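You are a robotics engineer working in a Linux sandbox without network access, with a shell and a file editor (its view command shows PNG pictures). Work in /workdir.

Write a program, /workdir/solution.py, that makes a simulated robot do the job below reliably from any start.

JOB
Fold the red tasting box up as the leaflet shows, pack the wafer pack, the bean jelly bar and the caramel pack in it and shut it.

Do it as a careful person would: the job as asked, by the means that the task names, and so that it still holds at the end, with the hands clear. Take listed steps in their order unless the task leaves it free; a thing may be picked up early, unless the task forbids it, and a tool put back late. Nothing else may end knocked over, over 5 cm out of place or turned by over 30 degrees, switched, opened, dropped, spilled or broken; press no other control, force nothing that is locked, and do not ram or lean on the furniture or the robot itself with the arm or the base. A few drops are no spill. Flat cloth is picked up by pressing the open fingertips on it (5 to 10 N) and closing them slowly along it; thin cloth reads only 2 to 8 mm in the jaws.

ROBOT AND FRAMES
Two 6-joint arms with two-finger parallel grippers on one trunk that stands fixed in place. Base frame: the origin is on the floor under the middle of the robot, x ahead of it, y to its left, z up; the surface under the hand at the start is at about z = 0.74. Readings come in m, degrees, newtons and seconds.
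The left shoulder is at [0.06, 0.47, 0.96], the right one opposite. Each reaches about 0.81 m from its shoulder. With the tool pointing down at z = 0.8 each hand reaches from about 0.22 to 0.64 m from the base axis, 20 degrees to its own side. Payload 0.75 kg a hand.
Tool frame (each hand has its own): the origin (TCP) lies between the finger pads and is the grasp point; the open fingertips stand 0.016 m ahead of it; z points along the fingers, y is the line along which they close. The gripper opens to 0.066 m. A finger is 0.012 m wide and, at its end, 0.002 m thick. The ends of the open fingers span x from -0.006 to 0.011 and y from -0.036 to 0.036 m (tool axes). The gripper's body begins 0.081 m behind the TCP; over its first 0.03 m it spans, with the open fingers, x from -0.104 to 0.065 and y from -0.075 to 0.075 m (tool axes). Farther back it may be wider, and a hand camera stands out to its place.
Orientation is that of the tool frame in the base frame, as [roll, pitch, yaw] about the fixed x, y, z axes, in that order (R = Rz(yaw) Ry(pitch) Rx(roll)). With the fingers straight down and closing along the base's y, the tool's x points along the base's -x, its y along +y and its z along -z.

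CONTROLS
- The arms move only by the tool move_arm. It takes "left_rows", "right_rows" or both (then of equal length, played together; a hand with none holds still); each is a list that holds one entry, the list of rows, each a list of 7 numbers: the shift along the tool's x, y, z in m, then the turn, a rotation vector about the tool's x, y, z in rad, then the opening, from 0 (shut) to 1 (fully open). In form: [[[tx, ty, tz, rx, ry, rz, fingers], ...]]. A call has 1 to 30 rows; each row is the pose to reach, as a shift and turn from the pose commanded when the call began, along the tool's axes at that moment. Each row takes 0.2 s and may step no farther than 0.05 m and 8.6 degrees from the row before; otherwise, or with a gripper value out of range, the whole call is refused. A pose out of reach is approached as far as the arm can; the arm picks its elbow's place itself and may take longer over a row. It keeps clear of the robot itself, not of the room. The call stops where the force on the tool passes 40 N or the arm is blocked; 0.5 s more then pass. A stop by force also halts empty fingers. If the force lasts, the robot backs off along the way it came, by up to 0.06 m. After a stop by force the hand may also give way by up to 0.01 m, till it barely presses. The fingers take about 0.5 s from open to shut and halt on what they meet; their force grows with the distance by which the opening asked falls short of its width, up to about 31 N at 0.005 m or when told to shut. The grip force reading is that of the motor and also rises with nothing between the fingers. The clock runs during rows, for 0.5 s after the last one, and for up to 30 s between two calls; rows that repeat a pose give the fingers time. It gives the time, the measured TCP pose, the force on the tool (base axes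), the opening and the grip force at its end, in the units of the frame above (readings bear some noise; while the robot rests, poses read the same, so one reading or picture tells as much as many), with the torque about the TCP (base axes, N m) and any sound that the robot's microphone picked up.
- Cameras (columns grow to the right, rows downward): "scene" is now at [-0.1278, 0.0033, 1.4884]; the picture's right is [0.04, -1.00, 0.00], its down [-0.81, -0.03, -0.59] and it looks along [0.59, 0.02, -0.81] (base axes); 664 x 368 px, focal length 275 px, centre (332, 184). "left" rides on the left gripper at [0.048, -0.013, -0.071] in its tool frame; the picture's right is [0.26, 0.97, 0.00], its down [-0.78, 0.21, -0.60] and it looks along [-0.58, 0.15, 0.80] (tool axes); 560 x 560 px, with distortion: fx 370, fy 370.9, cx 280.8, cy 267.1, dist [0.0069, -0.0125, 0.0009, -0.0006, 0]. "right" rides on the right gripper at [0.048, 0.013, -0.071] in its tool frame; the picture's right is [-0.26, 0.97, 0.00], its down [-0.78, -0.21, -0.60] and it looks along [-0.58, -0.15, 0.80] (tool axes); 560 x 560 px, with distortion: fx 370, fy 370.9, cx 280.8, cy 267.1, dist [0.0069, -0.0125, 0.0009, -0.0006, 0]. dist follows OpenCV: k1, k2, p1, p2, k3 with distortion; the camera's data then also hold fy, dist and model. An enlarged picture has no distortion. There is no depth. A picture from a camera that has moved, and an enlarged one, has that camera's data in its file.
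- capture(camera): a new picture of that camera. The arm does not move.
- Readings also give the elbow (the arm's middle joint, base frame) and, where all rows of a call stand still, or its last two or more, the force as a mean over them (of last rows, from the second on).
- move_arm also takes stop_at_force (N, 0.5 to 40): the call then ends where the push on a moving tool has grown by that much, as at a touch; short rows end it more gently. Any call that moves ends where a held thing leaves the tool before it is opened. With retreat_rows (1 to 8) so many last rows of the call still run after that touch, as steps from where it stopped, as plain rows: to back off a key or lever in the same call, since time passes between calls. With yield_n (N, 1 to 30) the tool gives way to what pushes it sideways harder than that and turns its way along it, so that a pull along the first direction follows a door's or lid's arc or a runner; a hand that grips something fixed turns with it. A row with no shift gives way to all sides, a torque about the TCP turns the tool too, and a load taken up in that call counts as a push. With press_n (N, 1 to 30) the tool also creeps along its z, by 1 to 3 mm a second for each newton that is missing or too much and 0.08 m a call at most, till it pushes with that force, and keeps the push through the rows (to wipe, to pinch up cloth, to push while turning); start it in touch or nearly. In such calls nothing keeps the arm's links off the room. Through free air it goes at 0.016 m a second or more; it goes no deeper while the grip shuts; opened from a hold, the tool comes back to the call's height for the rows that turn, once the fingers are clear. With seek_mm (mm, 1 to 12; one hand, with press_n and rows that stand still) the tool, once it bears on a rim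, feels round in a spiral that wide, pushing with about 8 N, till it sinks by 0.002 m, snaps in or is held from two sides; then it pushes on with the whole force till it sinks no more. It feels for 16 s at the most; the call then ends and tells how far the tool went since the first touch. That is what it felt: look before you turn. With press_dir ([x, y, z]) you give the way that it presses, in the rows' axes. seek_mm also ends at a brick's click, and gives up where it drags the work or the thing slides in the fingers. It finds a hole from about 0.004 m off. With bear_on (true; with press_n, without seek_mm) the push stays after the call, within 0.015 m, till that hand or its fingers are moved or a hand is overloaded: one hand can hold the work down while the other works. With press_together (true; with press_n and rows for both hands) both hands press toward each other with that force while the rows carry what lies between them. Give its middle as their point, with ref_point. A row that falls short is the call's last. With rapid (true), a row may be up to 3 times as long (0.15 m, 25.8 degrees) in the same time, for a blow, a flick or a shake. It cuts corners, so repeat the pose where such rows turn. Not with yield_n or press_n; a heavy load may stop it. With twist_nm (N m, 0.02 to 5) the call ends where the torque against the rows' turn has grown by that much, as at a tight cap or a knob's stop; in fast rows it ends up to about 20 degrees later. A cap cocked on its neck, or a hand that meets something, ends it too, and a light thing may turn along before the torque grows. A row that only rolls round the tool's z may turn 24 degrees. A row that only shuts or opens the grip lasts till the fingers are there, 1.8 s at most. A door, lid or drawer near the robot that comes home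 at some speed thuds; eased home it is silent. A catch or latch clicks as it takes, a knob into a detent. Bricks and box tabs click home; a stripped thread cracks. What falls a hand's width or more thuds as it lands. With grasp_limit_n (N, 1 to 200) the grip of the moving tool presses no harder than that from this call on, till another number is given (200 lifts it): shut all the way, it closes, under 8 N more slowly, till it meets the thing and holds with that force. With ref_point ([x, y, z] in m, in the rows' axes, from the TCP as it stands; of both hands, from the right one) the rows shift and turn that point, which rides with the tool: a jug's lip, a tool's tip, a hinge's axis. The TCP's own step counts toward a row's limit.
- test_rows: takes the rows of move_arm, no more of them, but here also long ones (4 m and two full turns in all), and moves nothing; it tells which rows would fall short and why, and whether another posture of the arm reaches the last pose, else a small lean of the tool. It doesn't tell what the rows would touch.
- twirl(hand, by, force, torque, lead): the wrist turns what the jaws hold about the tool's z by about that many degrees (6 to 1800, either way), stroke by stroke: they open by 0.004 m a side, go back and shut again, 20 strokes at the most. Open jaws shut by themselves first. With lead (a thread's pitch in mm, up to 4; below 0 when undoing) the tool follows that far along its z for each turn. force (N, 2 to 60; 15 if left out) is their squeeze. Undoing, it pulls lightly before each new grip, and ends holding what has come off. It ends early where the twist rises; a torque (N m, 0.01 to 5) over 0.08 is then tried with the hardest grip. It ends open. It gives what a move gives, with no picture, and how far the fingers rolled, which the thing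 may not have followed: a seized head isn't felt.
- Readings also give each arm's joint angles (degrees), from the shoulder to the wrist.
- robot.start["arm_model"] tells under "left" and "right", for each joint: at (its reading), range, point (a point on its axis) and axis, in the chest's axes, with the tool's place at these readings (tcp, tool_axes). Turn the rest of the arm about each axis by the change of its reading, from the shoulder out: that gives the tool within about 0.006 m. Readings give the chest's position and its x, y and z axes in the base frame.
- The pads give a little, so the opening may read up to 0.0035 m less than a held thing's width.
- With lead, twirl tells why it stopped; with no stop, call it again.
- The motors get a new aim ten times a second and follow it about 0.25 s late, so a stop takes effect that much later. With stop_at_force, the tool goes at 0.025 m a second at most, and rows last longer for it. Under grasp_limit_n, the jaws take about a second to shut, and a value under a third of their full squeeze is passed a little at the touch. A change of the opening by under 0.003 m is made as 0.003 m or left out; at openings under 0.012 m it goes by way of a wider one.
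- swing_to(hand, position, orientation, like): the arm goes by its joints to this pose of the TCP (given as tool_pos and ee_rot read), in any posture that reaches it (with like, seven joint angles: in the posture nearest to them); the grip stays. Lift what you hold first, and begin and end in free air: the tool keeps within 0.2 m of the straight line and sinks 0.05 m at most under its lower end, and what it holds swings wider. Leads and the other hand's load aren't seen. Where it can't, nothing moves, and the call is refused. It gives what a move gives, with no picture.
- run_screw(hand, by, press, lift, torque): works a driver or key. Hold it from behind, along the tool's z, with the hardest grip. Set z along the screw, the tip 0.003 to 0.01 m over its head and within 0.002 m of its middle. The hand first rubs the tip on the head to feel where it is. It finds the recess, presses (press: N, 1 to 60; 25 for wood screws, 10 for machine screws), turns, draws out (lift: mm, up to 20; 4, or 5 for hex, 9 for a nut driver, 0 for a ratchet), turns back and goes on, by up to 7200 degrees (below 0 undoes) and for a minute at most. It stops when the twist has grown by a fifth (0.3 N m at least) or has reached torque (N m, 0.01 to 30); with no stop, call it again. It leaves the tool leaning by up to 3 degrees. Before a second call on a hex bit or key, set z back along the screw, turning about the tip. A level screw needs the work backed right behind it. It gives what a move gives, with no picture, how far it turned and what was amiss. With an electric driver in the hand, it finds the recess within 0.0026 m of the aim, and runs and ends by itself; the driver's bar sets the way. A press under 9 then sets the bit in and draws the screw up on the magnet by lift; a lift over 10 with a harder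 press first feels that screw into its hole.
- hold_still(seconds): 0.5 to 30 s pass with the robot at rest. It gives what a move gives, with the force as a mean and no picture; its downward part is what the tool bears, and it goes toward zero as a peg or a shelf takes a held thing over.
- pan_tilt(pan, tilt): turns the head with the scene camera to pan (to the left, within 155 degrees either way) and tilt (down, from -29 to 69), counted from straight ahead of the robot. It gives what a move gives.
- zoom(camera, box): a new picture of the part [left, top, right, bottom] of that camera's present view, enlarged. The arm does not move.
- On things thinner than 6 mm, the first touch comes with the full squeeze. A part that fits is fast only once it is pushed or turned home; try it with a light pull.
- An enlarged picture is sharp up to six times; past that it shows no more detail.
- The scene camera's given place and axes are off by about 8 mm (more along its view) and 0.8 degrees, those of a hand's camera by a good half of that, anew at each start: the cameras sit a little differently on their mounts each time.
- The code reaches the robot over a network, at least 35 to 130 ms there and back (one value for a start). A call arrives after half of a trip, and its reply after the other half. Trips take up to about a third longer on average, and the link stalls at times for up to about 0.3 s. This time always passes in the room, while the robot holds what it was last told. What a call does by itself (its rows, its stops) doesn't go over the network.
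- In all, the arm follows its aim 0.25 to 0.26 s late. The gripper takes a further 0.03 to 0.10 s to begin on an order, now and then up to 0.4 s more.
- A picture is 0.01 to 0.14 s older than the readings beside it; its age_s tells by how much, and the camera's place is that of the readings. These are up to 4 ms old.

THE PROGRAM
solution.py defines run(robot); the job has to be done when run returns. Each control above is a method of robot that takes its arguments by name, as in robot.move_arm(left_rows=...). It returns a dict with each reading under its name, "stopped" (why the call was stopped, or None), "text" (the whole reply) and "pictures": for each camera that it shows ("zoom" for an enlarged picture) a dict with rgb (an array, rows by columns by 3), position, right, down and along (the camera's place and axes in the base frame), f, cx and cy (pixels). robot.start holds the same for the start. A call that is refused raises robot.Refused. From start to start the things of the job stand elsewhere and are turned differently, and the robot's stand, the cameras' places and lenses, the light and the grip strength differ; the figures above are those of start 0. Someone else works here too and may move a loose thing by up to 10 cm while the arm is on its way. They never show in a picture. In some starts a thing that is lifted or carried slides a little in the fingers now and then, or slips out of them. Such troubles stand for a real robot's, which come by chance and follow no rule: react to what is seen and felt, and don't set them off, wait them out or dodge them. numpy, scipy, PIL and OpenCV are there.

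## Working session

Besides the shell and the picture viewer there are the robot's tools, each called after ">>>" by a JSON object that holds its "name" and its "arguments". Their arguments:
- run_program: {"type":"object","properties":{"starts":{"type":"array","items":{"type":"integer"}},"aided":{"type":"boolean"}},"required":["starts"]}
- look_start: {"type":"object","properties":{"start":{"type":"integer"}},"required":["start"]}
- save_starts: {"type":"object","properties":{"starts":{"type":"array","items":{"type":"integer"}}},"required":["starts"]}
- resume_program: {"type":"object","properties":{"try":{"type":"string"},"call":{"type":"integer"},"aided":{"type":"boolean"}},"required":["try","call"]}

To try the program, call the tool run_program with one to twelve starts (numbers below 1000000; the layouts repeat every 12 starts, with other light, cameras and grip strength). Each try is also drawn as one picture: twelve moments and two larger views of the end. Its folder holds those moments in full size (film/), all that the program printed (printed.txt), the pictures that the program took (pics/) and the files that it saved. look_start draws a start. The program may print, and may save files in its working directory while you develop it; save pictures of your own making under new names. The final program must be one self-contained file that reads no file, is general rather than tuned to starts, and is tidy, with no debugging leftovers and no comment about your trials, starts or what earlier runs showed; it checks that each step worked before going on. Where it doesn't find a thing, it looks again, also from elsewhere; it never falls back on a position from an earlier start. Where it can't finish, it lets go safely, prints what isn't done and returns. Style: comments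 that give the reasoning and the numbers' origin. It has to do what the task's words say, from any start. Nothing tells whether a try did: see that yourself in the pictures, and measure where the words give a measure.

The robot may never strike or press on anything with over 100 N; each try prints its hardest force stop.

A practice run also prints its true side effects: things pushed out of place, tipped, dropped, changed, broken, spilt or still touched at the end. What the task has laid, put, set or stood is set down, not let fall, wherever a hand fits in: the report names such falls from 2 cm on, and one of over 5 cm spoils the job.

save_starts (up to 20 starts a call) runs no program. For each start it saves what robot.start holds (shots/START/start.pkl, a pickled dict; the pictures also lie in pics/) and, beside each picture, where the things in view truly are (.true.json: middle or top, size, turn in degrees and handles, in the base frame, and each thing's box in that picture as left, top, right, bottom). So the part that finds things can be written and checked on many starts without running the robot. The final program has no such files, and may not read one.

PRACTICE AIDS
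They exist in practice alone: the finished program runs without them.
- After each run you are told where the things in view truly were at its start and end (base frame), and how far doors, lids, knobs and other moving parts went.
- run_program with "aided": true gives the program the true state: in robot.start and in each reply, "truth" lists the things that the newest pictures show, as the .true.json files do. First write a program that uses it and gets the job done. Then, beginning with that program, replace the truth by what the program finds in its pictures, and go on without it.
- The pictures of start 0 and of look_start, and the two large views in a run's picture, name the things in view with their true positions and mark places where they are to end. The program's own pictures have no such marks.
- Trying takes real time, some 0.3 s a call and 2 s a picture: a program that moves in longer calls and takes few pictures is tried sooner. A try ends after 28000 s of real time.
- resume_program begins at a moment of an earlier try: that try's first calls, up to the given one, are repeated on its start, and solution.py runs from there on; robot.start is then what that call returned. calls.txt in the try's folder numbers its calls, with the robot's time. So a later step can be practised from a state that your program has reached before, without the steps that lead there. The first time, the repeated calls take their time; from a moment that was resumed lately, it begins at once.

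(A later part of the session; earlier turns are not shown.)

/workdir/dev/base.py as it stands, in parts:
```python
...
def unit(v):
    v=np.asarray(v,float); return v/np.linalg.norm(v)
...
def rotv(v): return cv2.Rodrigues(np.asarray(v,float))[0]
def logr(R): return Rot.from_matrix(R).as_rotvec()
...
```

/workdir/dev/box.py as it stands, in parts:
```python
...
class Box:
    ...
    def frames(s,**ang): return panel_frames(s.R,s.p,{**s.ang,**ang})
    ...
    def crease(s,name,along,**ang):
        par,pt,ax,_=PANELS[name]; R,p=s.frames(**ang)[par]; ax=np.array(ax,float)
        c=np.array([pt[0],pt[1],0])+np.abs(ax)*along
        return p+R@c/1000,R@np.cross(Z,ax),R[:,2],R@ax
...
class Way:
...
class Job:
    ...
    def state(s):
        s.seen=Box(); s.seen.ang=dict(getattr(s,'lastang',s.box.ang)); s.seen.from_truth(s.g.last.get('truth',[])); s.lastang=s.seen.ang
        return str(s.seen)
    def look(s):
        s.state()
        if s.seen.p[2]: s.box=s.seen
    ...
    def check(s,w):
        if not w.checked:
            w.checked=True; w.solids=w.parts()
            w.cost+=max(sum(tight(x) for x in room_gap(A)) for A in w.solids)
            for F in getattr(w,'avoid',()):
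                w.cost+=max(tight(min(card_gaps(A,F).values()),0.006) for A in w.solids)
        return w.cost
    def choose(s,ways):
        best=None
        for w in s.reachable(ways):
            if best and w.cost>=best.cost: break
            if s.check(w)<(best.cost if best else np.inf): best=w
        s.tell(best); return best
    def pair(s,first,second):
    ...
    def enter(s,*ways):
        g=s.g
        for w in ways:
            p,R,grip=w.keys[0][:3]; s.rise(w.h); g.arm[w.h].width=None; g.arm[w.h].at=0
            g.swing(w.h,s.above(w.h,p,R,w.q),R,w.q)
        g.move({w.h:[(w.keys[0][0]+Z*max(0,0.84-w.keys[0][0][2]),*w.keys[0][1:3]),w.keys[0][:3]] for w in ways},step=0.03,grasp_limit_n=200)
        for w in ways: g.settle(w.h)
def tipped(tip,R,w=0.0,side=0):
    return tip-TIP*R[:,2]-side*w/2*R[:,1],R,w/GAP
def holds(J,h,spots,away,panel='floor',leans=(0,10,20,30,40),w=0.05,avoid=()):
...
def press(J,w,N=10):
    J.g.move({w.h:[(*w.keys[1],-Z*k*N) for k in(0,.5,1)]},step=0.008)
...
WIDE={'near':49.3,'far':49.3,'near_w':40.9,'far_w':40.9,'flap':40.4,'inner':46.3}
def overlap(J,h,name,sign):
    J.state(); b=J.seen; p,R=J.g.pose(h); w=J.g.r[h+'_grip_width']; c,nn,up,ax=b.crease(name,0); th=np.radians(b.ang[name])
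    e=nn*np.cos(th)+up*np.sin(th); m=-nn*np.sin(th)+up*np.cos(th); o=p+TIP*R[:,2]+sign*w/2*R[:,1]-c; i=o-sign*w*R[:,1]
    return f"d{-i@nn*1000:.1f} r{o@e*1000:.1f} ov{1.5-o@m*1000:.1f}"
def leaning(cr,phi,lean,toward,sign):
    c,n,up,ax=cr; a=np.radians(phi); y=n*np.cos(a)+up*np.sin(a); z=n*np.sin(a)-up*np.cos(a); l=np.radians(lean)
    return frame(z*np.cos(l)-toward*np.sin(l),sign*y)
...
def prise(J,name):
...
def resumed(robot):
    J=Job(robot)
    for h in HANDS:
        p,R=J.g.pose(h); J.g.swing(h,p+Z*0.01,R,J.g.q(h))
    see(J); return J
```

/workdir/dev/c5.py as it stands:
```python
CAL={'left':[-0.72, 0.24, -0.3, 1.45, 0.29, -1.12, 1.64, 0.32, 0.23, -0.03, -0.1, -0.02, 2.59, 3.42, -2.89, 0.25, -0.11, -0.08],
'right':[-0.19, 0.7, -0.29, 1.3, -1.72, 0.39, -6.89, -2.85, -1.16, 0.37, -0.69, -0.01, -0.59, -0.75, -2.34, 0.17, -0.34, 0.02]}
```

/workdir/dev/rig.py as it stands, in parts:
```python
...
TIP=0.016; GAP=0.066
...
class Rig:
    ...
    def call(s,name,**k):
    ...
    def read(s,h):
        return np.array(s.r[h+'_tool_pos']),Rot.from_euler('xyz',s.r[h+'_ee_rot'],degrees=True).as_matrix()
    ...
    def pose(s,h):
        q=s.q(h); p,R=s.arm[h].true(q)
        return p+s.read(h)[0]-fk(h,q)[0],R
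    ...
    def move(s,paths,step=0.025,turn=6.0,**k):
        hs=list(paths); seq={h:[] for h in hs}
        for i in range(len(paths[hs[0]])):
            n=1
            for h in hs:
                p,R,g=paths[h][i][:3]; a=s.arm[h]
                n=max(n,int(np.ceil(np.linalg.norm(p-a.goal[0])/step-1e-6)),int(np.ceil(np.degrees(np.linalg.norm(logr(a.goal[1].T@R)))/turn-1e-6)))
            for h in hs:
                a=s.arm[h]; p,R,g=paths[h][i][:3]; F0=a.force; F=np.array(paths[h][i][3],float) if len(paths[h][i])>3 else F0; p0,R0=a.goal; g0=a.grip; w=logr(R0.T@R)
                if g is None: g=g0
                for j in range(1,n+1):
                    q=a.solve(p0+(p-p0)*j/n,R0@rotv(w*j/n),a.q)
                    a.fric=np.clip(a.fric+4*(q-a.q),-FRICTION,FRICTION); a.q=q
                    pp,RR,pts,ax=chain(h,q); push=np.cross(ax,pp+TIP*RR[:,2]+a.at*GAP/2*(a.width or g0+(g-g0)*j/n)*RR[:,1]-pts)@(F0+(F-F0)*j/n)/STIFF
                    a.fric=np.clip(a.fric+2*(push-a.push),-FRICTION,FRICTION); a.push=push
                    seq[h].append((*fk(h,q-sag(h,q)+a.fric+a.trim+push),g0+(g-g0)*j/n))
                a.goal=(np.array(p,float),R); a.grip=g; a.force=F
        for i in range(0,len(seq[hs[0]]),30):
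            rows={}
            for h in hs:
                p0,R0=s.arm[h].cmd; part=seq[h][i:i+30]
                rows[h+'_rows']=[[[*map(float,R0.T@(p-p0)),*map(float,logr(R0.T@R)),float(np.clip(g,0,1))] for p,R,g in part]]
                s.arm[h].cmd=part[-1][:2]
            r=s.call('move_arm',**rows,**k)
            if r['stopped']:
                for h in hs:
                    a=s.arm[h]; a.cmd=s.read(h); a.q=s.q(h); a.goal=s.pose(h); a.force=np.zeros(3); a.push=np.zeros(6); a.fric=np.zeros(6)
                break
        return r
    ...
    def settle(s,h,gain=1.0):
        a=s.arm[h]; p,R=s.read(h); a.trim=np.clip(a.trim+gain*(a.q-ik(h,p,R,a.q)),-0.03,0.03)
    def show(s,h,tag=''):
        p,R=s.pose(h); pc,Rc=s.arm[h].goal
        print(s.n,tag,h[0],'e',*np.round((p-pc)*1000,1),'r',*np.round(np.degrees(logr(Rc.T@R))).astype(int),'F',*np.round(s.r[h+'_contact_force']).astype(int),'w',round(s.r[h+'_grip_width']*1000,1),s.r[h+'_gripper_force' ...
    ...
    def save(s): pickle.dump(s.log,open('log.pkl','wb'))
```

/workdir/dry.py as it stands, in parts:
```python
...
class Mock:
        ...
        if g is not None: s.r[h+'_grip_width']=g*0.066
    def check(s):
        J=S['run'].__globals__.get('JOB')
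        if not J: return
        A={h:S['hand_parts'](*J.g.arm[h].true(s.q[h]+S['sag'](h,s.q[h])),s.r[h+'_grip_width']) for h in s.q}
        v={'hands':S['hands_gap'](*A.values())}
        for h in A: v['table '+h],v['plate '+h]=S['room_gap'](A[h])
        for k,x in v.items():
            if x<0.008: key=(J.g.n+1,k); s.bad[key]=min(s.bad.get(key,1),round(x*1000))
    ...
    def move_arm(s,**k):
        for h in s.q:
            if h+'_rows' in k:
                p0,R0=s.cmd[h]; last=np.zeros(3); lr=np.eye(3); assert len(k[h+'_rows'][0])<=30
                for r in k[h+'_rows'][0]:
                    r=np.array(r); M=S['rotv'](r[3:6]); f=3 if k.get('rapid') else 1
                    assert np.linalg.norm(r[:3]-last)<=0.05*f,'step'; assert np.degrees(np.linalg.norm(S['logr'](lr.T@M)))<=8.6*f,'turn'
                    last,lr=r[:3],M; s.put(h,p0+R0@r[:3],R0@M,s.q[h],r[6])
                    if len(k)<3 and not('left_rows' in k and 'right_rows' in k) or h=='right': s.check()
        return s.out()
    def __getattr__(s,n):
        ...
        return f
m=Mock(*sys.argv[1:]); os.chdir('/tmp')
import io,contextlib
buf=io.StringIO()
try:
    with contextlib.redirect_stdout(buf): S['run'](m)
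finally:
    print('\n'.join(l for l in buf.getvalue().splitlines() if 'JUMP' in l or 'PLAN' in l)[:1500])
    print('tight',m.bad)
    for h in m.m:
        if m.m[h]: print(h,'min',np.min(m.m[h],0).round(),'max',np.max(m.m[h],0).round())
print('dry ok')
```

```bash
cd /workdir
cat > dev/e10.py <<'E'
def lifts(J,h,name,spots,leans,toward,top,L=None,phi0=-4):
    ways=[]; L=L or WIDE[name]
    for i,along in enumerate(spots):
        cr=J.box.crease(name,along)
        for lean in leans:
            for sign in (1,-1):
                def at(th,th0=0,out=0,rise=0,cr=cr,lean=lean,sign=sign):
                    c,n,up,ax=cr; R=leaning(cr,phi0,lean,toward,sign); turn=rotv(ax*np.radians(th-th0)); a=np.radians(th0)
                    tip=n*(L*np.cos(a)+1.5*np.sin(a)+out)/1000+up*(0.006*abs(R[:,0]@up)-0.0015+rise/1000)
                    return tipped(c+turn@tip,turn@R,0.045,sign)
                ways.append(Way(h,[at(0,0,4,8),at(0),at(top)],2*i+abs(lean)/2,at=at,sign=sign,cr=cr,tag=(along,lean)))
    return ways
def run(robot):
    J=resumed(robot); g=J.g; U,V=J.box.R[:,0],J.box.R[:,1]; name='far'
    try:
        S,H=J.pair(lifts(J,'left',name,(60,),(0,5,10,20),V,25),holds(J,'right',[(-40,0),(-40,-20)],unit(-U-V),avoid=[{'near':J.box.frames()['near']}]))
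        c,n,up,ax=S.cr; show=lambda t: g.show(S.h,f'{t} '+overlap(J,S.h,name,S.sign))
        J.enter(H,S); press(J,H,12); g.arm[S.h].at=S.sign
        for top,N in((17,5),(21,5),(28,5),(40,5)):
            J.state(); th0=J.seen.ang[name]
            g.move({S.h:[(*S.at(th0,th0,4,3),np.zeros(3)),(*S.at(th0,th0,4),-4*Z),(*S.at(th0,th0,0),-3*Z-2*n),(*S.at(th0,th0,0),-3*Z-(N+2)*n)]},step=0.01); show('touch')
            def F(t): a=np.radians(t); return -N*(n*np.cos(a)+up*np.sin(a))+2.5*min(1,(t-th0)/12)*(up*np.cos(a)-n*np.sin(a))
            g.move({S.h:[(*S.at(t,th0),F(t)) for t in np.linspace(th0,top,4)[1:]]},turn=8); show(top)
            g.move({S.h:[(*S.at(t,th0),F(t)) for t in np.linspace(top,th0+3,4)[1:]]+[(*S.at(th0,th0,5,3),np.zeros(3))]},turn=8); show('down')
    finally: g.save()
E
./mk box.py c5.py e10.py && time python3 dry.py 5 026 24; cat runs/026_start5/calls.txt | sed -n '44,50p'
```

```text
PLAN left 13.8 (60, 20) z [ 0.3 -0.4 -0.9] x [-0.1 -0.9  0.3]
PLAN right 2.6 (-40, 0, 20) z [ 0.2  0.2 -0.9] x [-0.7 -0.6 -0.3]
PLAN gap 24
tight {}
left min [ -35.  -23.   40.  -24.   66. -118.] max [  1.  63. 127.  -1.  76.   1.]
right min [  6. -21.  73. -10.  39.   5.] max [ 60.  48. 125.  -2.  78.  21.]
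44 66.3 s swing_to
45 67.5 s move_arm
46 69.3 s swing_to
47 69.5 s zoom
48 71.7 s swing_to
49 74.0 s swing_to
50 75.6 s move_armTraceback (most recent call last):
  File "/workdir/dry.py", line 50, in <module>
    with contextlib.redirect_stdout(buf): S['run'](m)
                                          ~~~~~~~~^^^
  File "solution.py", line 464, in run
    g.move({S.h:[(*S.at(t,th0),F(t)) for t in np.linspace(th0,top,4)[1:]]},turn=8); show(top)
    ~~~~~~^^^^^^^^^^^^^^^^^^^^^^^^^^^^^^^^^^^^^^^^^^^^^^^^^^^^^^^^^^^^^^^^^^^^^^^^
  File "solution.py", line 213, in move
    r=s.call('move_arm',**rows,**k)
  File "solution.py", line 170, in call
    r=getattr(s.robot,name)(**k); s.n+=1
  File "/workdir/dry.py", line 38, in move_arm
    assert np.linalg.norm(r[:3]-last)<=0.05*f,'step'; assert np.degrees(np.linalg.norm(S['logr'](lr.T@M)))<=8.6*f,'turn'
                                                             ^^^^^^^^^^^^^^^^^^^^^^^^^^^^^^^^^^^^^^^^^^^^^^^^^^^^
AssertionError: turn

real	0m0.572s
user	0m0.611s
sys	0m0.077s
```

```bash
cd /workdir; sed -i 's/turn=8/turn=7/g' dev/e10.py; ./mk box.py c5.py e10.py && python3 dry.py 5 026 24
```

```text
PLAN left 13.8 (60, 20) z [ 0.3 -0.4 -0.9] x [-0.1 -0.9  0.3]
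PLAN right 2.6 (-40, 0, 20) z [ 0.2  0.2 -0.9] x [-0.7 -0.6 -0.3]
PLAN gap 24
tight {}
left min [ -35.  -23.   40.  -24.   66. -118.] max [  1.  63. 127.  -1.  76.   1.]
right min [  6. -21.  73. -10.  39.   5.] max [ 60.  48. 125.  -2.  78.  21.]Traceback (most recent call last):
  File "/workdir/dry.py", line 50, in <module>
    with contextlib.redirect_stdout(buf): S['run'](m)
                                          ~~~~~~~~^^^
  File "solution.py", line 464, in run
    g.move({S.h:[(*S.at(t,th0),F(t)) for t in np.linspace(th0,top,4)[1:]]},turn=7); show(top)
    ~~~~~~^^^^^^^^^^^^^^^^^^^^^^^^^^^^^^^^^^^^^^^^^^^^^^^^^^^^^^^^^^^^^^^^^^^^^^^^
  File "solution.py", line 213, in move
    r=s.call('move_arm',**rows,**k)
  File "solution.py", line 170, in call
    r=getattr(s.robot,name)(**k); s.n+=1
  File "/workdir/dry.py", line 38, in move_arm
    assert np.linalg.norm(r[:3]-last)<=0.05*f,'step'; assert np.degrees(np.linalg.norm(S['logr'](lr.T@M)))<=8.6*f,'turn'
                                                             ^^^^^^^^^^^^^^^^^^^^^^^^^^^^^^^^^^^^^^^^^^^^^^^^^^^^
AssertionError: turn
```

```bash
cd /workdir; python3 - <<'E'
s=open('dev/rig.py').read()
s=s.replace("""        for i in range(0,len(seq[hs[0]]),30):""","""        fine={h:[(*s.arm[h].cmd,seq[h][0][2])] for h in hs}
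        for row in zip(*seq.values()):
            steps=[(fine[h][-1],x,logr(fine[h][-1][1].T@x[1])) for h,x in zip(hs,row)]
            n=1+int(max(max(np.linalg.norm(b[0]-a[0])/0.048,np.degrees(np.linalg.norm(w))/8.4) for a,b,w in steps))
            for h,(a,b,w) in zip(hs,steps): fine[h]+=[(a[0]+(b[0]-a[0])*j/n,a[1]@rotv(w*j/n),a[2]+(b[2]-a[2])*j/n) for j in range(1,n+1)]
        seq={h:x[1:] for h,x in fine.items()}
        for i in range(0,len(seq[hs[0]]),30):""")
open('dev/rig.py','w').write(s)
E
./mk box.py c5.py e10.py && python3 dry.py 5 026 24
```

```text
PLAN left 13.8 (60, 20) z [ 0.3 -0.4 -0.9] x [-0.1 -0.9  0.3]
PLAN right 2.6 (-40, 0, 20) z [ 0.2  0.2 -0.9] x [-0.7 -0.6 -0.3]
PLAN gap 24
JUMP left [ -42.   43.   86.    5.   15. -130.] [ -44.   42.   91.   47.    8. -171.]
JUMP left [ -44.   42.   91.   47.    8. -171.] [ -42.   44.   86.    7.   15. -131.]
tight {(15, 'hands'): 1, (18, 'hands'): -2, (19, 'hands'): 1, (21, 'hands'): -1, (22, 'hands'): 1}
left min [ -44.  -23.   40.  -24.    8. -171.] max [  1.  63. 127.  47.  76.   1.]
right min [  6. -21.  73. -10.  39.   5.] max [ 60.  48. 125.  -2.  78.  21.]
dry ok
```

```bash
cd /workdir; python3 - <<'E'
s=open('dry.py').read()
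a=s.index("    def check(s):"); b=s.index("    bad={}")
s=s[:a]+s[b:]
s=s.replace("                    if len(k)<3 and not('left_rows' in k and 'right_rows' in k) or h=='right': s.check()\n","")
s=s.replace("m=Mock(*sys.argv[1:])","""m=Mock(*sys.argv[1:])
_move=S['Rig'].move
def move(g,paths,**k):
    last={h:(*g.arm[h].goal,g.arm[h].grip) for h in S['HANDS']}
    for i in range(len(next(iter(paths.values())))):
        new={h:paths[h][i][:3] if h in paths else last[h] for h in last}
        for f in (0.5,1):
            A={}
            for h in last:
                (p0,R0,g0),(p,R,g1)=last[h],new[h]; w=g.arm[h].width or (g0 if g1 is None else g0+(g1-g0)*f)
                A[h]=S['hand_parts'](p0+(p-p0)*f,R0@S['rotv'](S['logr'](R0.T@R)*f),w*0.066)
            v={'hands':S['hands_gap'](*A.values())}
            for h in paths: v['table '+h],v['plate '+h]=S['room_gap'](A[h])
            for kk,x in v.items():
                if x<0.008: key=(g.n+1,kk); m.bad[key]=min(m.bad.get(key,99),round(x*1000))
        last={h:(x[0],x[1],last[h][2] if x[2] is None else x[2]) for h,x in new.items()}
    return _move(g,paths,**k)
S['Rig'].move=move
""")
s=s.replace("S['Rig'].move=move\n; os.chdir","S['Rig'].move=move\nos.chdir")
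open('dry.py','w').write(s)
E
sed -i 's/(28,5),(40,5)/(26,5),(32,5)/' dev/e10.py; ./mk box.py c5.py e10.py && python3 dry.py 5 026 24
```

```text
PLAN left 13.8 (60, 20) z [ 0.3 -0.4 -0.9] x [-0.1 -0.9  0.3]
PLAN right 2.6 (-40, 0, 20) z [ 0.2  0.2 -0.9] x [-0.7 -0.6 -0.3]
PLAN gap 24
tight {}
left min [ -42.  -23.   40.  -24.   17. -126.] max [  1.  63. 127.   1.  76.   1.]
right min [  6. -21.  73. -10.  39.   5.] max [ 60.  48. 125.  -2.  78.  21.]
dry ok
```

>>> {"name": "resume_program", "arguments": {"try": "026_start5", "call": 47, "aided": true}}

```text
start 5: the program ran to its end; ended at 99 s after 22 calls; force stops 0; side effects: taster is still touched; picture: runs/027_start5/film.png
truly, at the start (base frame, m): red tasting box middle [0.399, 0.015, 0.741], turned -6.0 degrees; wafer pack middle [0.604, -0.246, 0.75], turned 32.0 degrees; red tasting box inside top [0.399, 0.017, 0.743], turned -6.0 degrees; bean jelly bar middle [0.367, -0.227, 0.75], turned -24.0 degrees; caramel pack middle [0.348, 0.454, 0.749], turned -6.0 degrees; red tasting box inner wall middle [0.383, -0.146, 0.741], turned to 0.0 degrees (shut 90.0, open 0.0); red tasting box wall top middle [0.385, -0.118, 0.741], turned to -0.0 degrees (shut 90.0, open 0.0); red tasting box front wall middle [0.388, -0.091, 0.741], turned to -0.0 degrees (shut 90.0, open 0.0); red tasting box left front ear middle [0.273, -0.08, 0.741], turned to -0.0 degrees (shut 90.0, open 0.0); red tasting box right front ear middle [0.504, -0.104, 0.741], turned to -0.0 degrees (shut 90.0, open 0.0); red tasting box left back ear middle [0.295, 0.132, 0.741], turned to 0.0 degrees (shut 90.0, open 0.0); red tasting box back wall middle [0.41, 0.121, 0.741], turned to -0.0 degrees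 (shut 90.0, open 0.0); red tasting box left lid wing middle [0.316, 0.235, 0.741], turned to 0.0 degrees (shut 90.0, open 0.0); red tasting box lid middle [0.421, 0.221, 0.741], turned to 0.0 degrees (shut 90.0, open 0.0); red tasting box left side middle [0.284, 0.027, 0.741], turned to 0.0 degrees (shut 90.0, open 0.0); red tasting box right side middle [0.515, 0.003, 0.741], turned to 0.0 degrees (shut 90.0, open 0.0)
truly, at the end (base frame, m): red tasting box middle [0.407, 0.02, 0.741], turned -1.0 degrees; wafer pack middle [0.604, -0.246, 0.75], turned 32.0 degrees; red tasting box inside top [0.407, 0.022, 0.743], turned -1.0 degrees; bean jelly bar middle [0.367, -0.227, 0.75], turned -24.0 degrees; caramel pack middle [0.348, 0.454, 0.749], turned -6.0 degrees; red tasting box right back ear middle [0.524, 0.124, 0.742], turned to 0.1 degrees (shut 90.0, open 0.0); red tasting box left side middle [0.308, 0.022, 0.765], turned to 71.8 degrees (shut 90.0, open 0.0); red tasting box right side middle [0.523, 0.019, 0.741], turned to 0.0 degrees (shut 90.0, open 0.0); red tasting box front wall middle [0.405, -0.086, 0.742], turned to 0.0 degrees (shut 90.0, open 0.0); red tasting box left front ear middle [0.304, -0.086, 0.764], turned to -3.7 degrees (shut 90.0, open 0.0); red tasting box back wall middle [0.409, 0.127, 0.741], turned to 0.1 degrees (shut 90.0, open 0.0); red tasting box left back ear middle [0.308, 0.128, 0.764], turned to -3.7 degrees (shut 90.0, open 0.0); red tasting box wall top middle [0.405, -0.114, 0.742], turned to -0.0 degrees (shut 90.0, open 0.0); red tasting box right lid wing middle [0.516, 0.229, 0.742], turned to 0.1 degrees (shut 90.0, open 0.0); red tasting box inner wall middle [0.404, -0.141, 0.742], turned to 0.0 degrees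 (shut 90.0, open 0.0); red tasting box right front ear middle [0.521, -0.089, 0.742], turned to 0.1 degrees (shut 90.0, open 0.0)
truly, parts that move: red tasting box inner wall turns from 90 (shut) to 0 (open) degrees: 0 at the start, 0 to 0.1 on the way, 0 at the end; red tasting box wall top turns from 90 (shut) to 0 (open) degrees: -0 at the start, -0 to -0 on the way, -0 at the end; red tasting box front wall turns from 90 (shut) to 0 (open) degrees: -0 at the start, -0 to 0.1 on the way, 0 at the end; red tasting box left front ear turns from 90 (shut) to 0 (open) degrees: -0 at the start, -12.4 to -0 on the way, -3.7 at the end; red tasting box right front ear turns from 90 (shut) to 0 (open) degrees: -0 at the start, -0 to 0.1 on the way, 0.1 at the end; red tasting box left back ear turns from 90 (shut) to 0 (open) degrees: 0 at the start, -12.3 to 0.1 on the way, -3.7 at the end; red tasting box back wall turns from 90 (shut) to 0 (open) degrees: -0 at the start, -0 to 0.1 on the way, 0.1 at the end; red tasting box left lid wing turns from 90 (shut) to 0 (open) degrees: 0 at the start, 0 to 0.1 on the way, 0.1 at the end
6 SEE 408,19,-1.5 
PLAN left 13.8 (60, 20) z [ 0.3 -0.4 -0.9] x [-0.1 -0.9  0.3]
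PLAN right 2.6 (-40, 0, 20) z [ 0.2  0.2 -0.9] x [-0.7 -0.6 -0.3]
PLAN gap 24
11 touch d-2.0 r48.2 ov1.8 l e -1.7 1.8 -0.2 r -1 0 0 F 23 -8 0 w 46.4 5.5 408,20,-1.1 near=72 near_b=-4 near_f=-4
12 17 d9.4 r34.4 ov-9.8 l e -13.0 -9.4 -2.5 r -2 0 0 F 11 -7 -3 w 44.5 0.0 407,20,-1.0 near=72 near_b=-4 near_f=-4
13 down d-15.0 r59.7 ov-8.0 l e 4.4 0.6 5.6 r 1 0 0 F -15 10 4 w 44.8 0.1 407,20,-1.0 near=72 near_b=-4 near_f=-4
14 touch d-2.8 r48.4 ov1.5 l e -1.7 2.5 0.1 r -1 0 -1 F 14 -1 1 w 45.9 3.5 407,20,-1.0 near=72 near_b=-4 near_f=-4
15 21 d9.5 r33.7 ov-12.4 l e -12.9 -11.2 -2.7 r -2 0 0 F 12 -7 -3 w 44.5 0.0 407,20,-1.0 near=72 near_b=-4 near_f=-4
16 down d-13.9 r58.6 ov-6.4 l e 3.4 -0.2 4.2 r 0 0 0 F -17 11 3 w 44.8 0.0 407,20,-1.0 near=72 near_b=-4 near_f=-4
17 touch d-2.4 r48.2 ov1.5 l e -2.0 2.6 0.0 r -1 0 0 F 19 -5 0 w 46.0 4.4 407,20,-1.0 near=72 near_b=-4 near_f=-4
18 26 d9.7 r32.3 ov-16.2 l e -13.1 -11.4 -3.0 r -2 0 1 F 11 -6 -2 w 44.5 0.1 407,20,-0.9 near=72 near_b=-4 near_f=-4
19 down d-14.1 r58.8 ov-5.6 l e 3.1 1.7 3.3 r 0 0 0 F -16 10 4 w 44.8 0.2 407,20,-0.9 near=72 near_b=-4 near_f=-4
20 touch d-3.3 r48.8 ov1.9 l e -1.7 2.7 -0.2 r -2 0 0 F 15 -2 0 w 45.8 3.3 407,20,-0.9 near=72 near_b=-4 near_f=-4
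21 32 d6.7 r33.4 ov-20.9 l e -9.7 -9.2 -2.8 r -2 0 0 F 9 -4 -1 w 44.5 0.0 407,20,-0.9 near=72 near_b=-4 near_f=-4
22 down d-14.8 r59.6 ov-6.1 l e 3.8 1.3 3.8 r 0 0 0 F -17 11 3 w 44.8 0.0 407,20,-0.9 near=72 near_b=-4 near_f=-4
```

```bash
cd /workdir; python3 - <<'E'
s=open('dev/e10.py').read()
a=s.index("        for top,N in"); b=s.index("    finally")
s=s[:a]+'''        def show(t):
            o=overlap(J,S.h,name,S.sign); print(t,o.split(' ',1)[1],'f',g.r[S.h+'_gripper_force'],'th %.1f'%J.seen.ang[name],'t%.1f'%g.r['t'])
        for N,tops in((1,(3,6,10,14,20)),(2.5,(3,6,10,14,20)),(1.5,(10,20,28))):
            J.state(); th0=J.seen.ang[name]
            g.move({S.h:[(*S.at(th0,th0,4,3),np.zeros(3)),(*S.at(th0,th0,3),-4*Z),(*S.at(th0,th0,0),-2*Z-1*n),(*S.at(th0,th0,0),-2*Z-(N+1.5)*n)]},step=0.01); show(f'N{N} touch')
            def F(t): a=np.radians(t); return -N*(n*np.cos(a)+up*np.sin(a))+1*min(1,(t-th0)/12)*(up*np.cos(a)-n*np.sin(a))
            for t in tops:
                if t>th0: g.move({S.h:[(*S.at(t,th0),F(t))]},turn=7); show(t)
            g.move({S.h:[(*S.at(t,th0),F(t)) for t in np.linspace(t,th0+6,3)[1:]]+[(*S.at(th0+3,th0,5,3),np.zeros(3))]},turn=7); show('down')
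'''+s[b:]
open('dev/e10.py','w').write(s)
E
./mk box.py c5.py e10.py && python3 dry.py 5 026 24
```

```text
PLAN left 13.8 (60, 20) z [ 0.3 -0.4 -0.9] x [-0.1 -0.9  0.3]
PLAN right 2.6 (-40, 0, 20) z [ 0.2  0.2 -0.9] x [-0.7 -0.6 -0.3]
PLAN gap 24
tight {}
left min [ -40.  -23.   40.  -23.   22. -119.] max [  1.  63. 127.  -1.  76.   1.]
right min [  6. -21.  73. -10.  39.   5.] max [ 60.  48. 125.  -2.  78.  21.]
dry ok
```

>>> {"name": "resume_program", "arguments": {"try": "026_start5", "call": 47, "aided": true}}

```text
start 5: the program ran to its end; ended at 100 s after 29 calls; force stops 0; side effects: taster is still touched; picture: runs/028_start5/film.png
truly, at the start (base frame, m): red tasting box middle [0.399, 0.015, 0.741], turned -6.0 degrees; wafer pack middle [0.604, -0.246, 0.75], turned 32.0 degrees; red tasting box inside top [0.399, 0.017, 0.743], turned -6.0 degrees; bean jelly bar middle [0.367, -0.227, 0.75], turned -24.0 degrees; caramel pack middle [0.348, 0.454, 0.749], turned -6.0 degrees; red tasting box inner wall middle [0.383, -0.146, 0.741], turned to 0.0 degrees (shut 90.0, open 0.0); red tasting box wall top middle [0.385, -0.118, 0.741], turned to -0.0 degrees (shut 90.0, open 0.0); red tasting box front wall middle [0.388, -0.091, 0.741], turned to -0.0 degrees (shut 90.0, open 0.0); red tasting box left front ear middle [0.273, -0.08, 0.741], turned to -0.0 degrees (shut 90.0, open 0.0); red tasting box right front ear middle [0.504, -0.104, 0.741], turned to -0.0 degrees (shut 90.0, open 0.0); red tasting box left back ear middle [0.295, 0.132, 0.741], turned to 0.0 degrees (shut 90.0, open 0.0); red tasting box back wall middle [0.41, 0.121, 0.741], turned to -0.0 degrees (shut 90.0, open 0.0); red tasting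 box left lid wing middle [0.316, 0.235, 0.741], turned to 0.0 degrees (shut 90.0, open 0.0); red tasting box lid middle [0.421, 0.221, 0.741], turned to 0.0 degrees (shut 90.0, open 0.0); red tasting box left side middle [0.284, 0.027, 0.741], turned to 0.0 degrees (shut 90.0, open 0.0); red tasting box right side middle [0.515, 0.003, 0.741], turned to 0.0 degrees (shut 90.0, open 0.0)
truly, at the end (base frame, m): red tasting box middle [0.407, 0.02, 0.741], turned -1.0 degrees; wafer pack middle [0.604, -0.246, 0.75], turned 32.0 degrees; red tasting box inside top [0.407, 0.021, 0.743], turned -1.0 degrees; bean jelly bar middle [0.367, -0.227, 0.75], turned -24.0 degrees; caramel pack middle [0.348, 0.454, 0.749], turned -6.0 degrees; red tasting box right back ear middle [0.525, 0.123, 0.742], turned to 0.1 degrees (shut 90.0, open 0.0); red tasting box left side middle [0.308, 0.021, 0.765], turned to 71.8 degrees (shut 90.0, open 0.0); red tasting box right side middle [0.523, 0.017, 0.742], turned to 1.1 degrees (shut 90.0, open 0.0); red tasting box front wall middle [0.405, -0.087, 0.742], turned to 0.0 degrees (shut 90.0, open 0.0); red tasting box left front ear middle [0.304, -0.086, 0.764], turned to -3.7 degrees (shut 90.0, open 0.0); red tasting box back wall middle [0.409, 0.126, 0.741], turned to 0.1 degrees (shut 90.0, open 0.0); red tasting box left back ear middle [0.308, 0.127, 0.764], turned to -3.7 degrees (shut 90.0, open 0.0); red tasting box wall top middle [0.404, -0.115, 0.742], turned to -0.0 degrees (shut 90.0, open 0.0); red tasting box right lid wing middle [0.517, 0.228, 0.742], turned to 0.1 degrees (shut 90.0, open 0.0); red tasting box inner wall middle [0.404, -0.142, 0.742], turned to 0.0 degrees (shut 90.0, open 0.0); red tasting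 box right front ear middle [0.521, -0.09, 0.742], turned to 0.1 degrees (shut 90.0, open 0.0)
truly, parts that move: red tasting box inner wall turns from 90 (shut) to 0 (open) degrees: 0 at the start, 0 to 0 on the way, 0 at the end; red tasting box wall top turns from 90 (shut) to 0 (open) degrees: -0 at the start, -0 to -0 on the way, -0 at the end; red tasting box front wall turns from 90 (shut) to 0 (open) degrees: -0 at the start, -0 to -0 on the way, 0 at the end; red tasting box left front ear turns from 90 (shut) to 0 (open) degrees: -0 at the start, -3.7 to -0 on the way, -3.7 at the end; red tasting box right front ear turns from 90 (shut) to 0 (open) degrees: -0 at the start, -0 to 0.1 on the way, 0.1 at the end; red tasting box left back ear turns from 90 (shut) to 0 (open) degrees: 0 at the start, -3.7 to 0 on the way, -3.7 at the end; red tasting box back wall turns from 90 (shut) to 0 (open) degrees: -0 at the start, -0 to 0.1 on the way, 0.1 at the end; red tasting box left lid wing turns from 90 (shut) to 0 (open) degrees: 0 at the start, 0 to 0.1 on the way, 0.1 at the end
6 SEE 408,19,-1.5 
PLAN left 13.8 (60, 20) z [ 0.3 -0.4 -0.9] x [-0.1 -0.9  0.3]
PLAN right 2.6 (-40, 0, 20) z [ 0.2  0.2 -0.9] x [-0.7 -0.6 -0.3]
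PLAN gap 24
N1 touch r49.6 ov1.6 f 1.2 th 0.1 t82.0
3 r51.0 ov-0.5 f 0.3 th 0.1 t82.8
6 r49.4 ov-2.6 f 0.0 th 0.1 t83.6
10 r46.6 ov-5.3 f 0.1 th 0.1 t84.4
14 r46.2 ov-8.9 f 0.1 th 0.1 t85.2
20 r44.5 ov-13.5 f 0.1 th 0.1 t86.0
down r56.3 ov-6.9 f 0.0 th 0.1 t87.2
N2.5 touch r48.4 ov1.5 f 3.4 th 0.1 t88.7
3 r48.6 ov0.7 f 0.6 th 0.6 t89.5
6 r44.3 ov-1.6 f 0.1 th 0.6 t90.3
10 r42.6 ov-4.4 f 0.2 th 0.6 t91.1
14 r42.0 ov-8.1 f 0.0 th 0.6 t91.9
20 r40.8 ov-12.6 f 0.1 th 0.6 t92.7
down r58.2 ov-6.7 f 0.1 th 0.6 t94.0
N1.5 touch r48.8 ov1.9 f 2.1 th 0.6 t95.4
10 r47.1 ov-5.2 f 0.0 th 1.1 t96.4
20 r43.6 ov-12.5 f 0.0 th 1.1 t97.4
28 r41.5 ov-18.7 f 0.1 th 1.1 t98.4
down r57.9 ov-5.7 f 0.2 th 1.1 t100.0
```

```bash
cd /workdir; python3 - <<'E'
s=open('dev/e10.py').read()
a=s.index("        def show(t):"); b=s.index("    finally")
s=s[:a]+'''        def show(t):
            o=overlap(J,S.h,name,S.sign); print(t,o.split(' ',1)[1],'f',g.r[S.h+'_gripper_force'],'w%.1f'%(1000*g.r[S.h+'_grip_width']),'th %.1f'%J.seen.ang[name],'t%.1f'%g.r['t'])
        for N,tops in((2,(3,6,10,14,20)),(4,(3,6,10,14,20)),(3,(10,20,28))):
            J.state(); th0=J.seen.ang[name]; a=g.arm[S.h]
            g.move({S.h:[(*S.at(th0,th0,4,3),np.zeros(3)),(*S.at(th0,th0,3),-4*Z),(*S.at(th0,th0,0),-3*Z-1*n),(*S.at(th0,th0,0),-3*Z-3*n)]},step=0.01); show(f'N{N} touch')
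            a.width=0.045/GAP
            g.move({S.h:[(*S.at(th0,th0,0)[:2],0)]},grasp_limit_n=N); show('shut')
            def F(t): a=np.radians(t); return -3*(n*np.cos(a)+up*np.sin(a))+1*min(1,(t-th0)/12)*(up*np.cos(a)-n*np.sin(a))
            for t in tops:
                if t>th0: g.move({S.h:[(*S.at(t,th0)[:2],0,F(t))]},turn=7); show(t)
                if g.r[S.h+'_grip_width']<0.01: break
            a.width=None; a.grip=0.045/GAP
            g.move({S.h:[(*S.at(t,th0),F(t)) for t in np.linspace(t,th0+6,3)[1:]]+[(*S.at(th0+3,th0,5,3),np.zeros(3))]},turn=7); show('down')
'''+s[b:]
open('dev/e10.py','w').write(s)
E
./mk box.py c5.py e10.py && python3 dry.py 5 026 24
```

```text
PLAN left 13.8 (60, 20) z [ 0.3 -0.4 -0.9] x [-0.1 -0.9  0.3]
PLAN right 2.6 (-40, 0, 20) z [ 0.2  0.2 -0.9] x [-0.7 -0.6 -0.3]
PLAN gap 24
tight {}
left min [ -36.  -23.   40.  -23.   49. -118.] max [  1.  63. 127.  -1.  76.   1.]
right min [  6. -21.  73. -10.  39.   5.] max [ 60.  48. 125.  -2.  78.  21.]
dry ok
```

>>> {"name": "resume_program", "arguments": {"try": "026_start5", "call": 47, "aided": true}}

```text
start 5: the program ran to its end; ended at 119 s after 30 calls; force stops 0; side effects: taster is still touched; picture: runs/029_start5/film.png
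truly, at the start (base frame, m): red tasting box middle [0.399, 0.015, 0.741], turned -6.0 degrees; wafer pack middle [0.604, -0.246, 0.75], turned 32.0 degrees; red tasting box inside top [0.399, 0.017, 0.743], turned -6.0 degrees; bean jelly bar middle [0.367, -0.227, 0.75], turned -24.0 degrees; caramel pack middle [0.348, 0.454, 0.749], turned -6.0 degrees; red tasting box inner wall middle [0.383, -0.146, 0.741], turned to 0.0 degrees (shut 90.0, open 0.0); red tasting box wall top middle [0.385, -0.118, 0.741], turned to -0.0 degrees (shut 90.0, open 0.0); red tasting box front wall middle [0.388, -0.091, 0.741], turned to -0.0 degrees (shut 90.0, open 0.0); red tasting box left front ear middle [0.273, -0.08, 0.741], turned to -0.0 degrees (shut 90.0, open 0.0); red tasting box right front ear middle [0.504, -0.104, 0.741], turned to -0.0 degrees (shut 90.0, open 0.0); red tasting box left back ear middle [0.295, 0.132, 0.741], turned to 0.0 degrees (shut 90.0, open 0.0); red tasting box back wall middle [0.41, 0.121, 0.741], turned to -0.0 degrees (shut 90.0, open 0.0); red tasting box left lid wing middle [0.316, 0.235, 0.741], turned to 0.0 degrees (shut 90.0, open 0.0); red tasting box lid middle [0.421, 0.221, 0.741], turned to 0.0 degrees (shut 90.0, open 0.0); red tasting box left side middle [0.284, 0.027, 0.741], turned to 0.0 degrees (shut 90.0, open 0.0); red tasting box right side middle [0.515, 0.003, 0.741], turned to 0.0 degrees (shut 90.0, open 0.0)
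truly, at the end (base frame, m): red tasting box middle [0.406, 0.022, 0.741], turned 0.0 degrees; wafer pack middle [0.604, -0.246, 0.75], turned 32.0 degrees; red tasting box inside top [0.406, 0.023, 0.743], turned 0.0 degrees; bean jelly bar middle [0.367, -0.227, 0.75], turned -24.0 degrees; caramel pack middle [0.348, 0.454, 0.749], turned -6.0 degrees; red tasting box left side middle [0.306, 0.021, 0.765], turned to 71.8 degrees (shut 90.0, open 0.0); red tasting box right back ear middle [0.521, 0.128, 0.742], turned to 0.1 degrees (shut 90.0, open 0.0); red tasting box right side middle [0.522, 0.022, 0.741], turned to 0.0 degrees (shut 90.0, open 0.0); red tasting box front wall middle [0.406, -0.085, 0.742], turned to 0.0 degrees (shut 90.0, open 0.0); red tasting box left front ear middle [0.305, -0.086, 0.764], turned to -3.7 degrees (shut 90.0, open 0.0); red tasting box back wall middle [0.405, 0.128, 0.741], turned to 0.0 degrees (shut 90.0, open 0.0); red tasting box left back ear middle [0.304, 0.127, 0.764], turned to -3.7 degrees (shut 90.0, open 0.0); red tasting box wall top middle [0.406, -0.112, 0.742], turned to -0.0 degrees (shut 90.0, open 0.0); red tasting box right lid wing middle [0.511, 0.233, 0.742], turned to 0.1 degrees (shut 90.0, open 0.0); red tasting box inner wall middle [0.406, -0.14, 0.742], turned to 0.0 degrees (shut 90.0, open 0.0); red tasting box right front ear middle [0.522, -0.085, 0.742], turned to 0.1 degrees (shut 90.0, open 0.0)
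truly, parts that move: red tasting box inner wall turns from 90 (shut) to 0 (open) degrees: 0 at the start, 0 to 0 on the way, 0 at the end; red tasting box wall top turns from 90 (shut) to 0 (open) degrees: -0 at the start, -0 to -0 on the way, -0 at the end; red tasting box front wall turns from 90 (shut) to 0 (open) degrees: -0 at the start, -0 to -0 on the way, 0 at the end; red tasting box left front ear turns from 90 (shut) to 0 (open) degrees: -0 at the start, -3.7 to -0 on the way, -3.7 at the end; red tasting box right front ear turns from 90 (shut) to 0 (open) degrees: -0 at the start, -0 to 0.1 on the way, 0.1 at the end; red tasting box left back ear turns from 90 (shut) to 0 (open) degrees: 0 at the start, -3.7 to 0 on the way, -3.7 at the end; red tasting box back wall turns from 90 (shut) to 0 (open) degrees: -0 at the start, -0 to 0.1 on the way, 0 at the end; red tasting box left lid wing turns from 90 (shut) to 0 (open) degrees: 0 at the start, 0 to 0.1 on the way, 0.1 at the end
6 SEE 408,19,-1.5 
PLAN left 13.8 (60, 20) z [ 0.3 -0.4 -0.9] x [-0.1 -0.9  0.3]
PLAN right 2.6 (-40, 0, 20) z [ 0.2  0.2 -0.9] x [-0.7 -0.6 -0.3]
PLAN gap 24
N2 touch r48.7 ov1.7 f 2.0 w45.4 th 0.0 t81.6
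shut r48.5 ov1.8 f 2.5 w45.5 th 0.1 t87.2
3 r48.5 ov1.0 f 2.3 w41.9 th 1.7 t88.6
6 r48.8 ov0.9 f 1.6 w41.6 th 3.8 t89.4
10 r49.0 ov-0.1 f 3.2 w41.9 th 6.8 t90.3
14 r30.2 ov-5.4 f 0.0 w28.4 th 0.3 t91.3
20 r12.6 ov-2.6 f 15.2 w0.0 th 0.2 t93.2
down r57.9 ov-8.2 f 0.0 w45.5 th 0.1 t94.4
N4 touch r48.6 ov1.7 f 3.3 w46.4 th 0.1 t95.9
shut r48.4 ov1.6 f 2.3 w40.6 th 1.6 t101.5
3 r48.2 ov0.8 f 2.2 w32.0 th 2.4 t102.8
6 r48.5 ov0.8 f 3.1 w29.0 th 5.1 t103.9
10 r25.7 ov-2.7 f 0.1 w14.9 th 0.0 t105.5
14 r18.2 ov-1.4 f 0.0 w0.0 th 0.0 t106.3
down r60.3 ov-7.2 f 0.2 w45.1 th 0.0 t107.5
N3 touch r48.8 ov1.6 f 1.3 w45.5 th 0.0 t108.9
shut r48.5 ov1.3 f 2.1 w43.2 th 0.0 t114.5
10 r31.7 ov-3.8 f 0.1 w26.8 th 0.7 t116.2
20 r17.0 ov-2.8 f 0.1 w0.0 th 0.2 t117.7
down r61.8 ov-7.6 f 0.1 w45.0 th 0.0 t118.9
```

```bash
cd /workdir
python3 - <<'E'
s=open('dev/e10.py').read()
a=s.index("def run")
open('dev/e11.py','w').write(s[:a]+'''def run(robot):
    J=resumed(robot); g=J.g; U,V=J.box.R[:,0],J.box.R[:,1]; name='flap'
    try:
        H=J.choose(holds(J,'right',[(0,-20)],-V,avoid=[{'near':J.box.frames()['near']}]))
        J.enter(H); press(J,H,16); first=True
        for phi,P,N in((-12,14,7),(-25,14,7),(-40,14,7),(-25,22,9)):
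            J.look(); S=J.choose(lifts(J,'left',name,(0,),(0,),U,0,phi0=phi)); c,n,up,ax=S.cr
            def show(t):
                J.state(); p,R=g.pose(S.h); tip=p+TIP*R[:,2]+S.sign*g.r[S.h+'_grip_width']/2*R[:,1]
                print(t,'r%.1f z%.1f'%((tip-J.seen.crease(name,0)[0])@n*1000,tip[2]*1000-740),'f',g.r[S.h+'_gripper_force'],*['%.1f'%J.seen.ang[k] for k in('back','lid','flap')],'y%.1f'%(1000*J.seen.p[1]))
            if first: J.enter(S); first=False
            else: g.move({S.h:[S.at(0,0,8,10)]}); g.settle(S.h)
            g.arm[S.h].at=S.sign
            g.move({S.h:[(*S.at(0,0,4,3),np.zeros(3)),(*S.at(0,0,3,1),-2*Z)]},step=0.01); show(f'phi{phi} P{P} down')
            g.move({S.h:[(*S.at(0,0,0,1),-2*Z-2*n),(*S.at(0,0,0,1),-2*Z-N*n)]},step=0.01); show('push')
            g.move({S.h:[(*S.at(0,0,0,1),-P/2*Z-N*n),(*S.at(0,0,0,1),-P*Z-(N+2)*n)]},step=0.01); show('press')
            g.call('hold_still',seconds=3); show('wait')
            g.move({S.h:[(*S.at(0,0,0,1),-2*Z),(*S.at(0,0,12,3),np.zeros(3))]},step=0.01)
    finally: g.save()
''')
E
./mk box.py c5.py e11.py && python3 dry.py 5 026 24
```

```text
PLAN right 1.9 (0, -20, 10) z [ 0.   0.2 -1. ] x [-0.  -1.  -0.2]
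PLAN left 0.5 (0, 0) z [-0.  -0.2 -1. ] x [-1.  0. -0.]
PLAN left 1.5 (0, 0) z [-0.  -0.4 -0.9] x [-1.  0.  0.]
PLAN left 2.2 (0, 0) z [-0.  -0.6 -0.8] x [-1.  0. -0.]
PLAN left 1.5 (0, 0) z [-0.  -0.4 -0.9] x [-1.  0.  0.]
tight {}
left min [-19. -23. 114. -63.  35.  -4.] max [  2.  32. 127.  -1.  76.  50.]
right min [  6. -21.  53.  -2.  61. -41.] max [ 51.  57. 125.   6.  78.   5.]
dry ok
```

>>> {"name": "resume_program", "arguments": {"try": "026_start5", "call": 47, "aided": true}}

```text
start 5: the program ran to its end; ended at 116 s after 34 calls; force stops 0; side effects: taster is still touched; picture: runs/030_start5/film.png
truly, at the start (base frame, m): red tasting box middle [0.399, 0.015, 0.741], turned -6.0 degrees; wafer pack middle [0.604, -0.246, 0.75], turned 32.0 degrees; red tasting box inside top [0.399, 0.017, 0.743], turned -6.0 degrees; bean jelly bar middle [0.367, -0.227, 0.75], turned -24.0 degrees; caramel pack middle [0.348, 0.454, 0.749], turned -6.0 degrees; red tasting box inner wall middle [0.383, -0.146, 0.741], turned to 0.0 degrees (shut 90.0, open 0.0); red tasting box wall top middle [0.385, -0.118, 0.741], turned to -0.0 degrees (shut 90.0, open 0.0); red tasting box front wall middle [0.388, -0.091, 0.741], turned to -0.0 degrees (shut 90.0, open 0.0); red tasting box left front ear middle [0.273, -0.08, 0.741], turned to -0.0 degrees (shut 90.0, open 0.0); red tasting box right front ear middle [0.504, -0.104, 0.741], turned to -0.0 degrees (shut 90.0, open 0.0); red tasting box left back ear middle [0.295, 0.132, 0.741], turned to 0.0 degrees (shut 90.0, open 0.0); red tasting box back wall middle [0.41, 0.121, 0.741], turned to -0.0 degrees (shut 90.0, open 0.0); red tasting box left lid wing middle [0.316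, 0.235, 0.741], turned to 0.0 degrees (shut 90.0, open 0.0); red tasting box lid middle [0.421, 0.221, 0.741], turned to 0.0 degrees (shut 90.0, open 0.0); red tasting box left side middle [0.284, 0.027, 0.741], turned to 0.0 degrees (shut 90.0, open 0.0); red tasting box right side middle [0.515, 0.003, 0.741], turned to 0.0 degrees (shut 90.0, open 0.0)
truly, at the end (base frame, m): red tasting box middle [0.409, 0.019, 0.741], turned -1.0 degrees; wafer pack middle [0.604, -0.246, 0.75], turned 32.0 degrees; red tasting box inside top [0.409, 0.021, 0.743], turned -1.0 degrees; bean jelly bar middle [0.367, -0.227, 0.75], turned -24.0 degrees; caramel pack middle [0.348, 0.454, 0.749], turned -6.0 degrees; red tasting box lid flap middle [0.416, 0.323, 0.742], turned to -0.1 degrees (shut 90.0, open 0.0); red tasting box front wall middle [0.407, -0.087, 0.742], turned to 0.1 degrees (shut 90.0, open 0.0); red tasting box left side middle [0.31, 0.021, 0.765], turned to 71.8 degrees (shut 90.0, open 0.0); red tasting box wall top middle [0.406, -0.115, 0.742], turned to -0.0 degrees (shut 90.0, open 0.0); red tasting box lid middle [0.414, 0.226, 0.742], turned to -0.1 degrees (shut 90.0, open 0.0); red tasting box right side middle [0.526, 0.016, 0.742], turned to 0.1 degrees (shut 90.0, open 0.0); red tasting box left front ear middle [0.306, -0.086, 0.764], turned to -3.7 degrees (shut 90.0, open 0.0); red tasting box back wall middle [0.412, 0.125, 0.741], turned to 0.1 degrees (shut 90.0, open 0.0); red tasting box inner wall middle [0.406, -0.143, 0.742], turned to 0.0 degrees (shut 90.0, open 0.0); red tasting box right front ear middle [0.523, -0.091, 0.742], turned to 0.1 degrees (shut 90.0, open 0.0); red tasting box left lid wing middle [0.308, 0.232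, 0.742], turned to 0.1 degrees (shut 90.0, open 0.0)
truly, parts that move: red tasting box inner wall turns from 90 (shut) to 0 (open) degrees: 0 at the start, 0 to 0 on the way, 0 at the end; red tasting box wall top turns from 90 (shut) to 0 (open) degrees: -0 at the start, -0 to -0 on the way, -0 at the end; red tasting box front wall turns from 90 (shut) to 0 (open) degrees: -0 at the start, -0 to 0.1 on the way, 0.1 at the end; red tasting box left front ear turns from 90 (shut) to 0 (open) degrees: -0 at the start, -3.7 to -0 on the way, -3.7 at the end; red tasting box right front ear turns from 90 (shut) to 0 (open) degrees: -0 at the start, -0 to 0.1 on the way, 0.1 at the end; red tasting box left back ear turns from 90 (shut) to 0 (open) degrees: 0 at the start, -3.7 to 0 on the way, -3.7 at the end; red tasting box back wall turns from 90 (shut) to 0 (open) degrees: -0 at the start, -0 to 0.1 on the way, 0.1 at the end; red tasting box left lid wing turns from 90 (shut) to 0 (open) degrees: 0 at the start, 0 to 0.1 on the way, 0.1 at the end
6 SEE 408,19,-1.5 
PLAN right 1.9 (0, -20, 10) z [ 0.   0.2 -1. ] x [-0.  -1.  -0.2]
PLAN left 0.5 (0, 0) z [-0.  -0.2 -1. ] x [-1.  0.  0.]
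phi-12 P14 down r44.2 z0.6 f 0.1 0.0 -0.0 0.1 y20.7
push r39.3 z0.8 f 6.6 0.0 -0.0 -0.0 y20.7
press r39.3 z0.6 f 6.2 0.0 -0.0 -0.1 y20.7
wait r39.4 z0.5 f 5.5 0.0 -0.0 -0.1 y20.6
PLAN left 1.5 (0, 0) z [-0.  -0.4 -0.9] x [-1.  0.  0.]
phi-25 P14 down r46.2 z1.3 f 0.0 0.0 -0.0 -0.1 y20.6
push r39.3 z1.5 f 5.5 0.1 -0.0 -0.1 y20.6
press r39.4 z1.4 f 0.6 0.0 -0.0 -0.1 y20.3
wait r39.4 z1.4 f 1.1 0.0 -0.0 -0.1 y20.2
PLAN left 2.2 (0, 0) z [-0.  -0.6 -0.8] x [-1.  0.  0.]
phi-40 P14 down r46.0 z2.2 f 0.0 0.1 -0.0 -0.1 y20.3
push r39.2 z3.2 f 5.3 0.0 -0.0 -0.0 y20.2
press r39.4 z1.9 f 0.0 0.0 -0.0 -0.0 y20.2
wait r39.4 z1.9 f 0.0 0.0 -0.0 -0.0 y20.0
PLAN left 1.5 (0, 0) z [-0.  -0.4 -0.9] x [-1.  0.  0.]
phi-25 P22 down r46.0 z1.6 f 0.0 0.0 -0.0 -0.0 y20.0
push r39.2 z1.5 f 7.2 0.1 -0.1 -0.0 y19.2
press r39.3 z1.2 f 0.1 0.1 -0.1 -0.1 y19.0
wait r39.3 z1.1 f 0.1 0.1 -0.1 -0.1 y19.0
```

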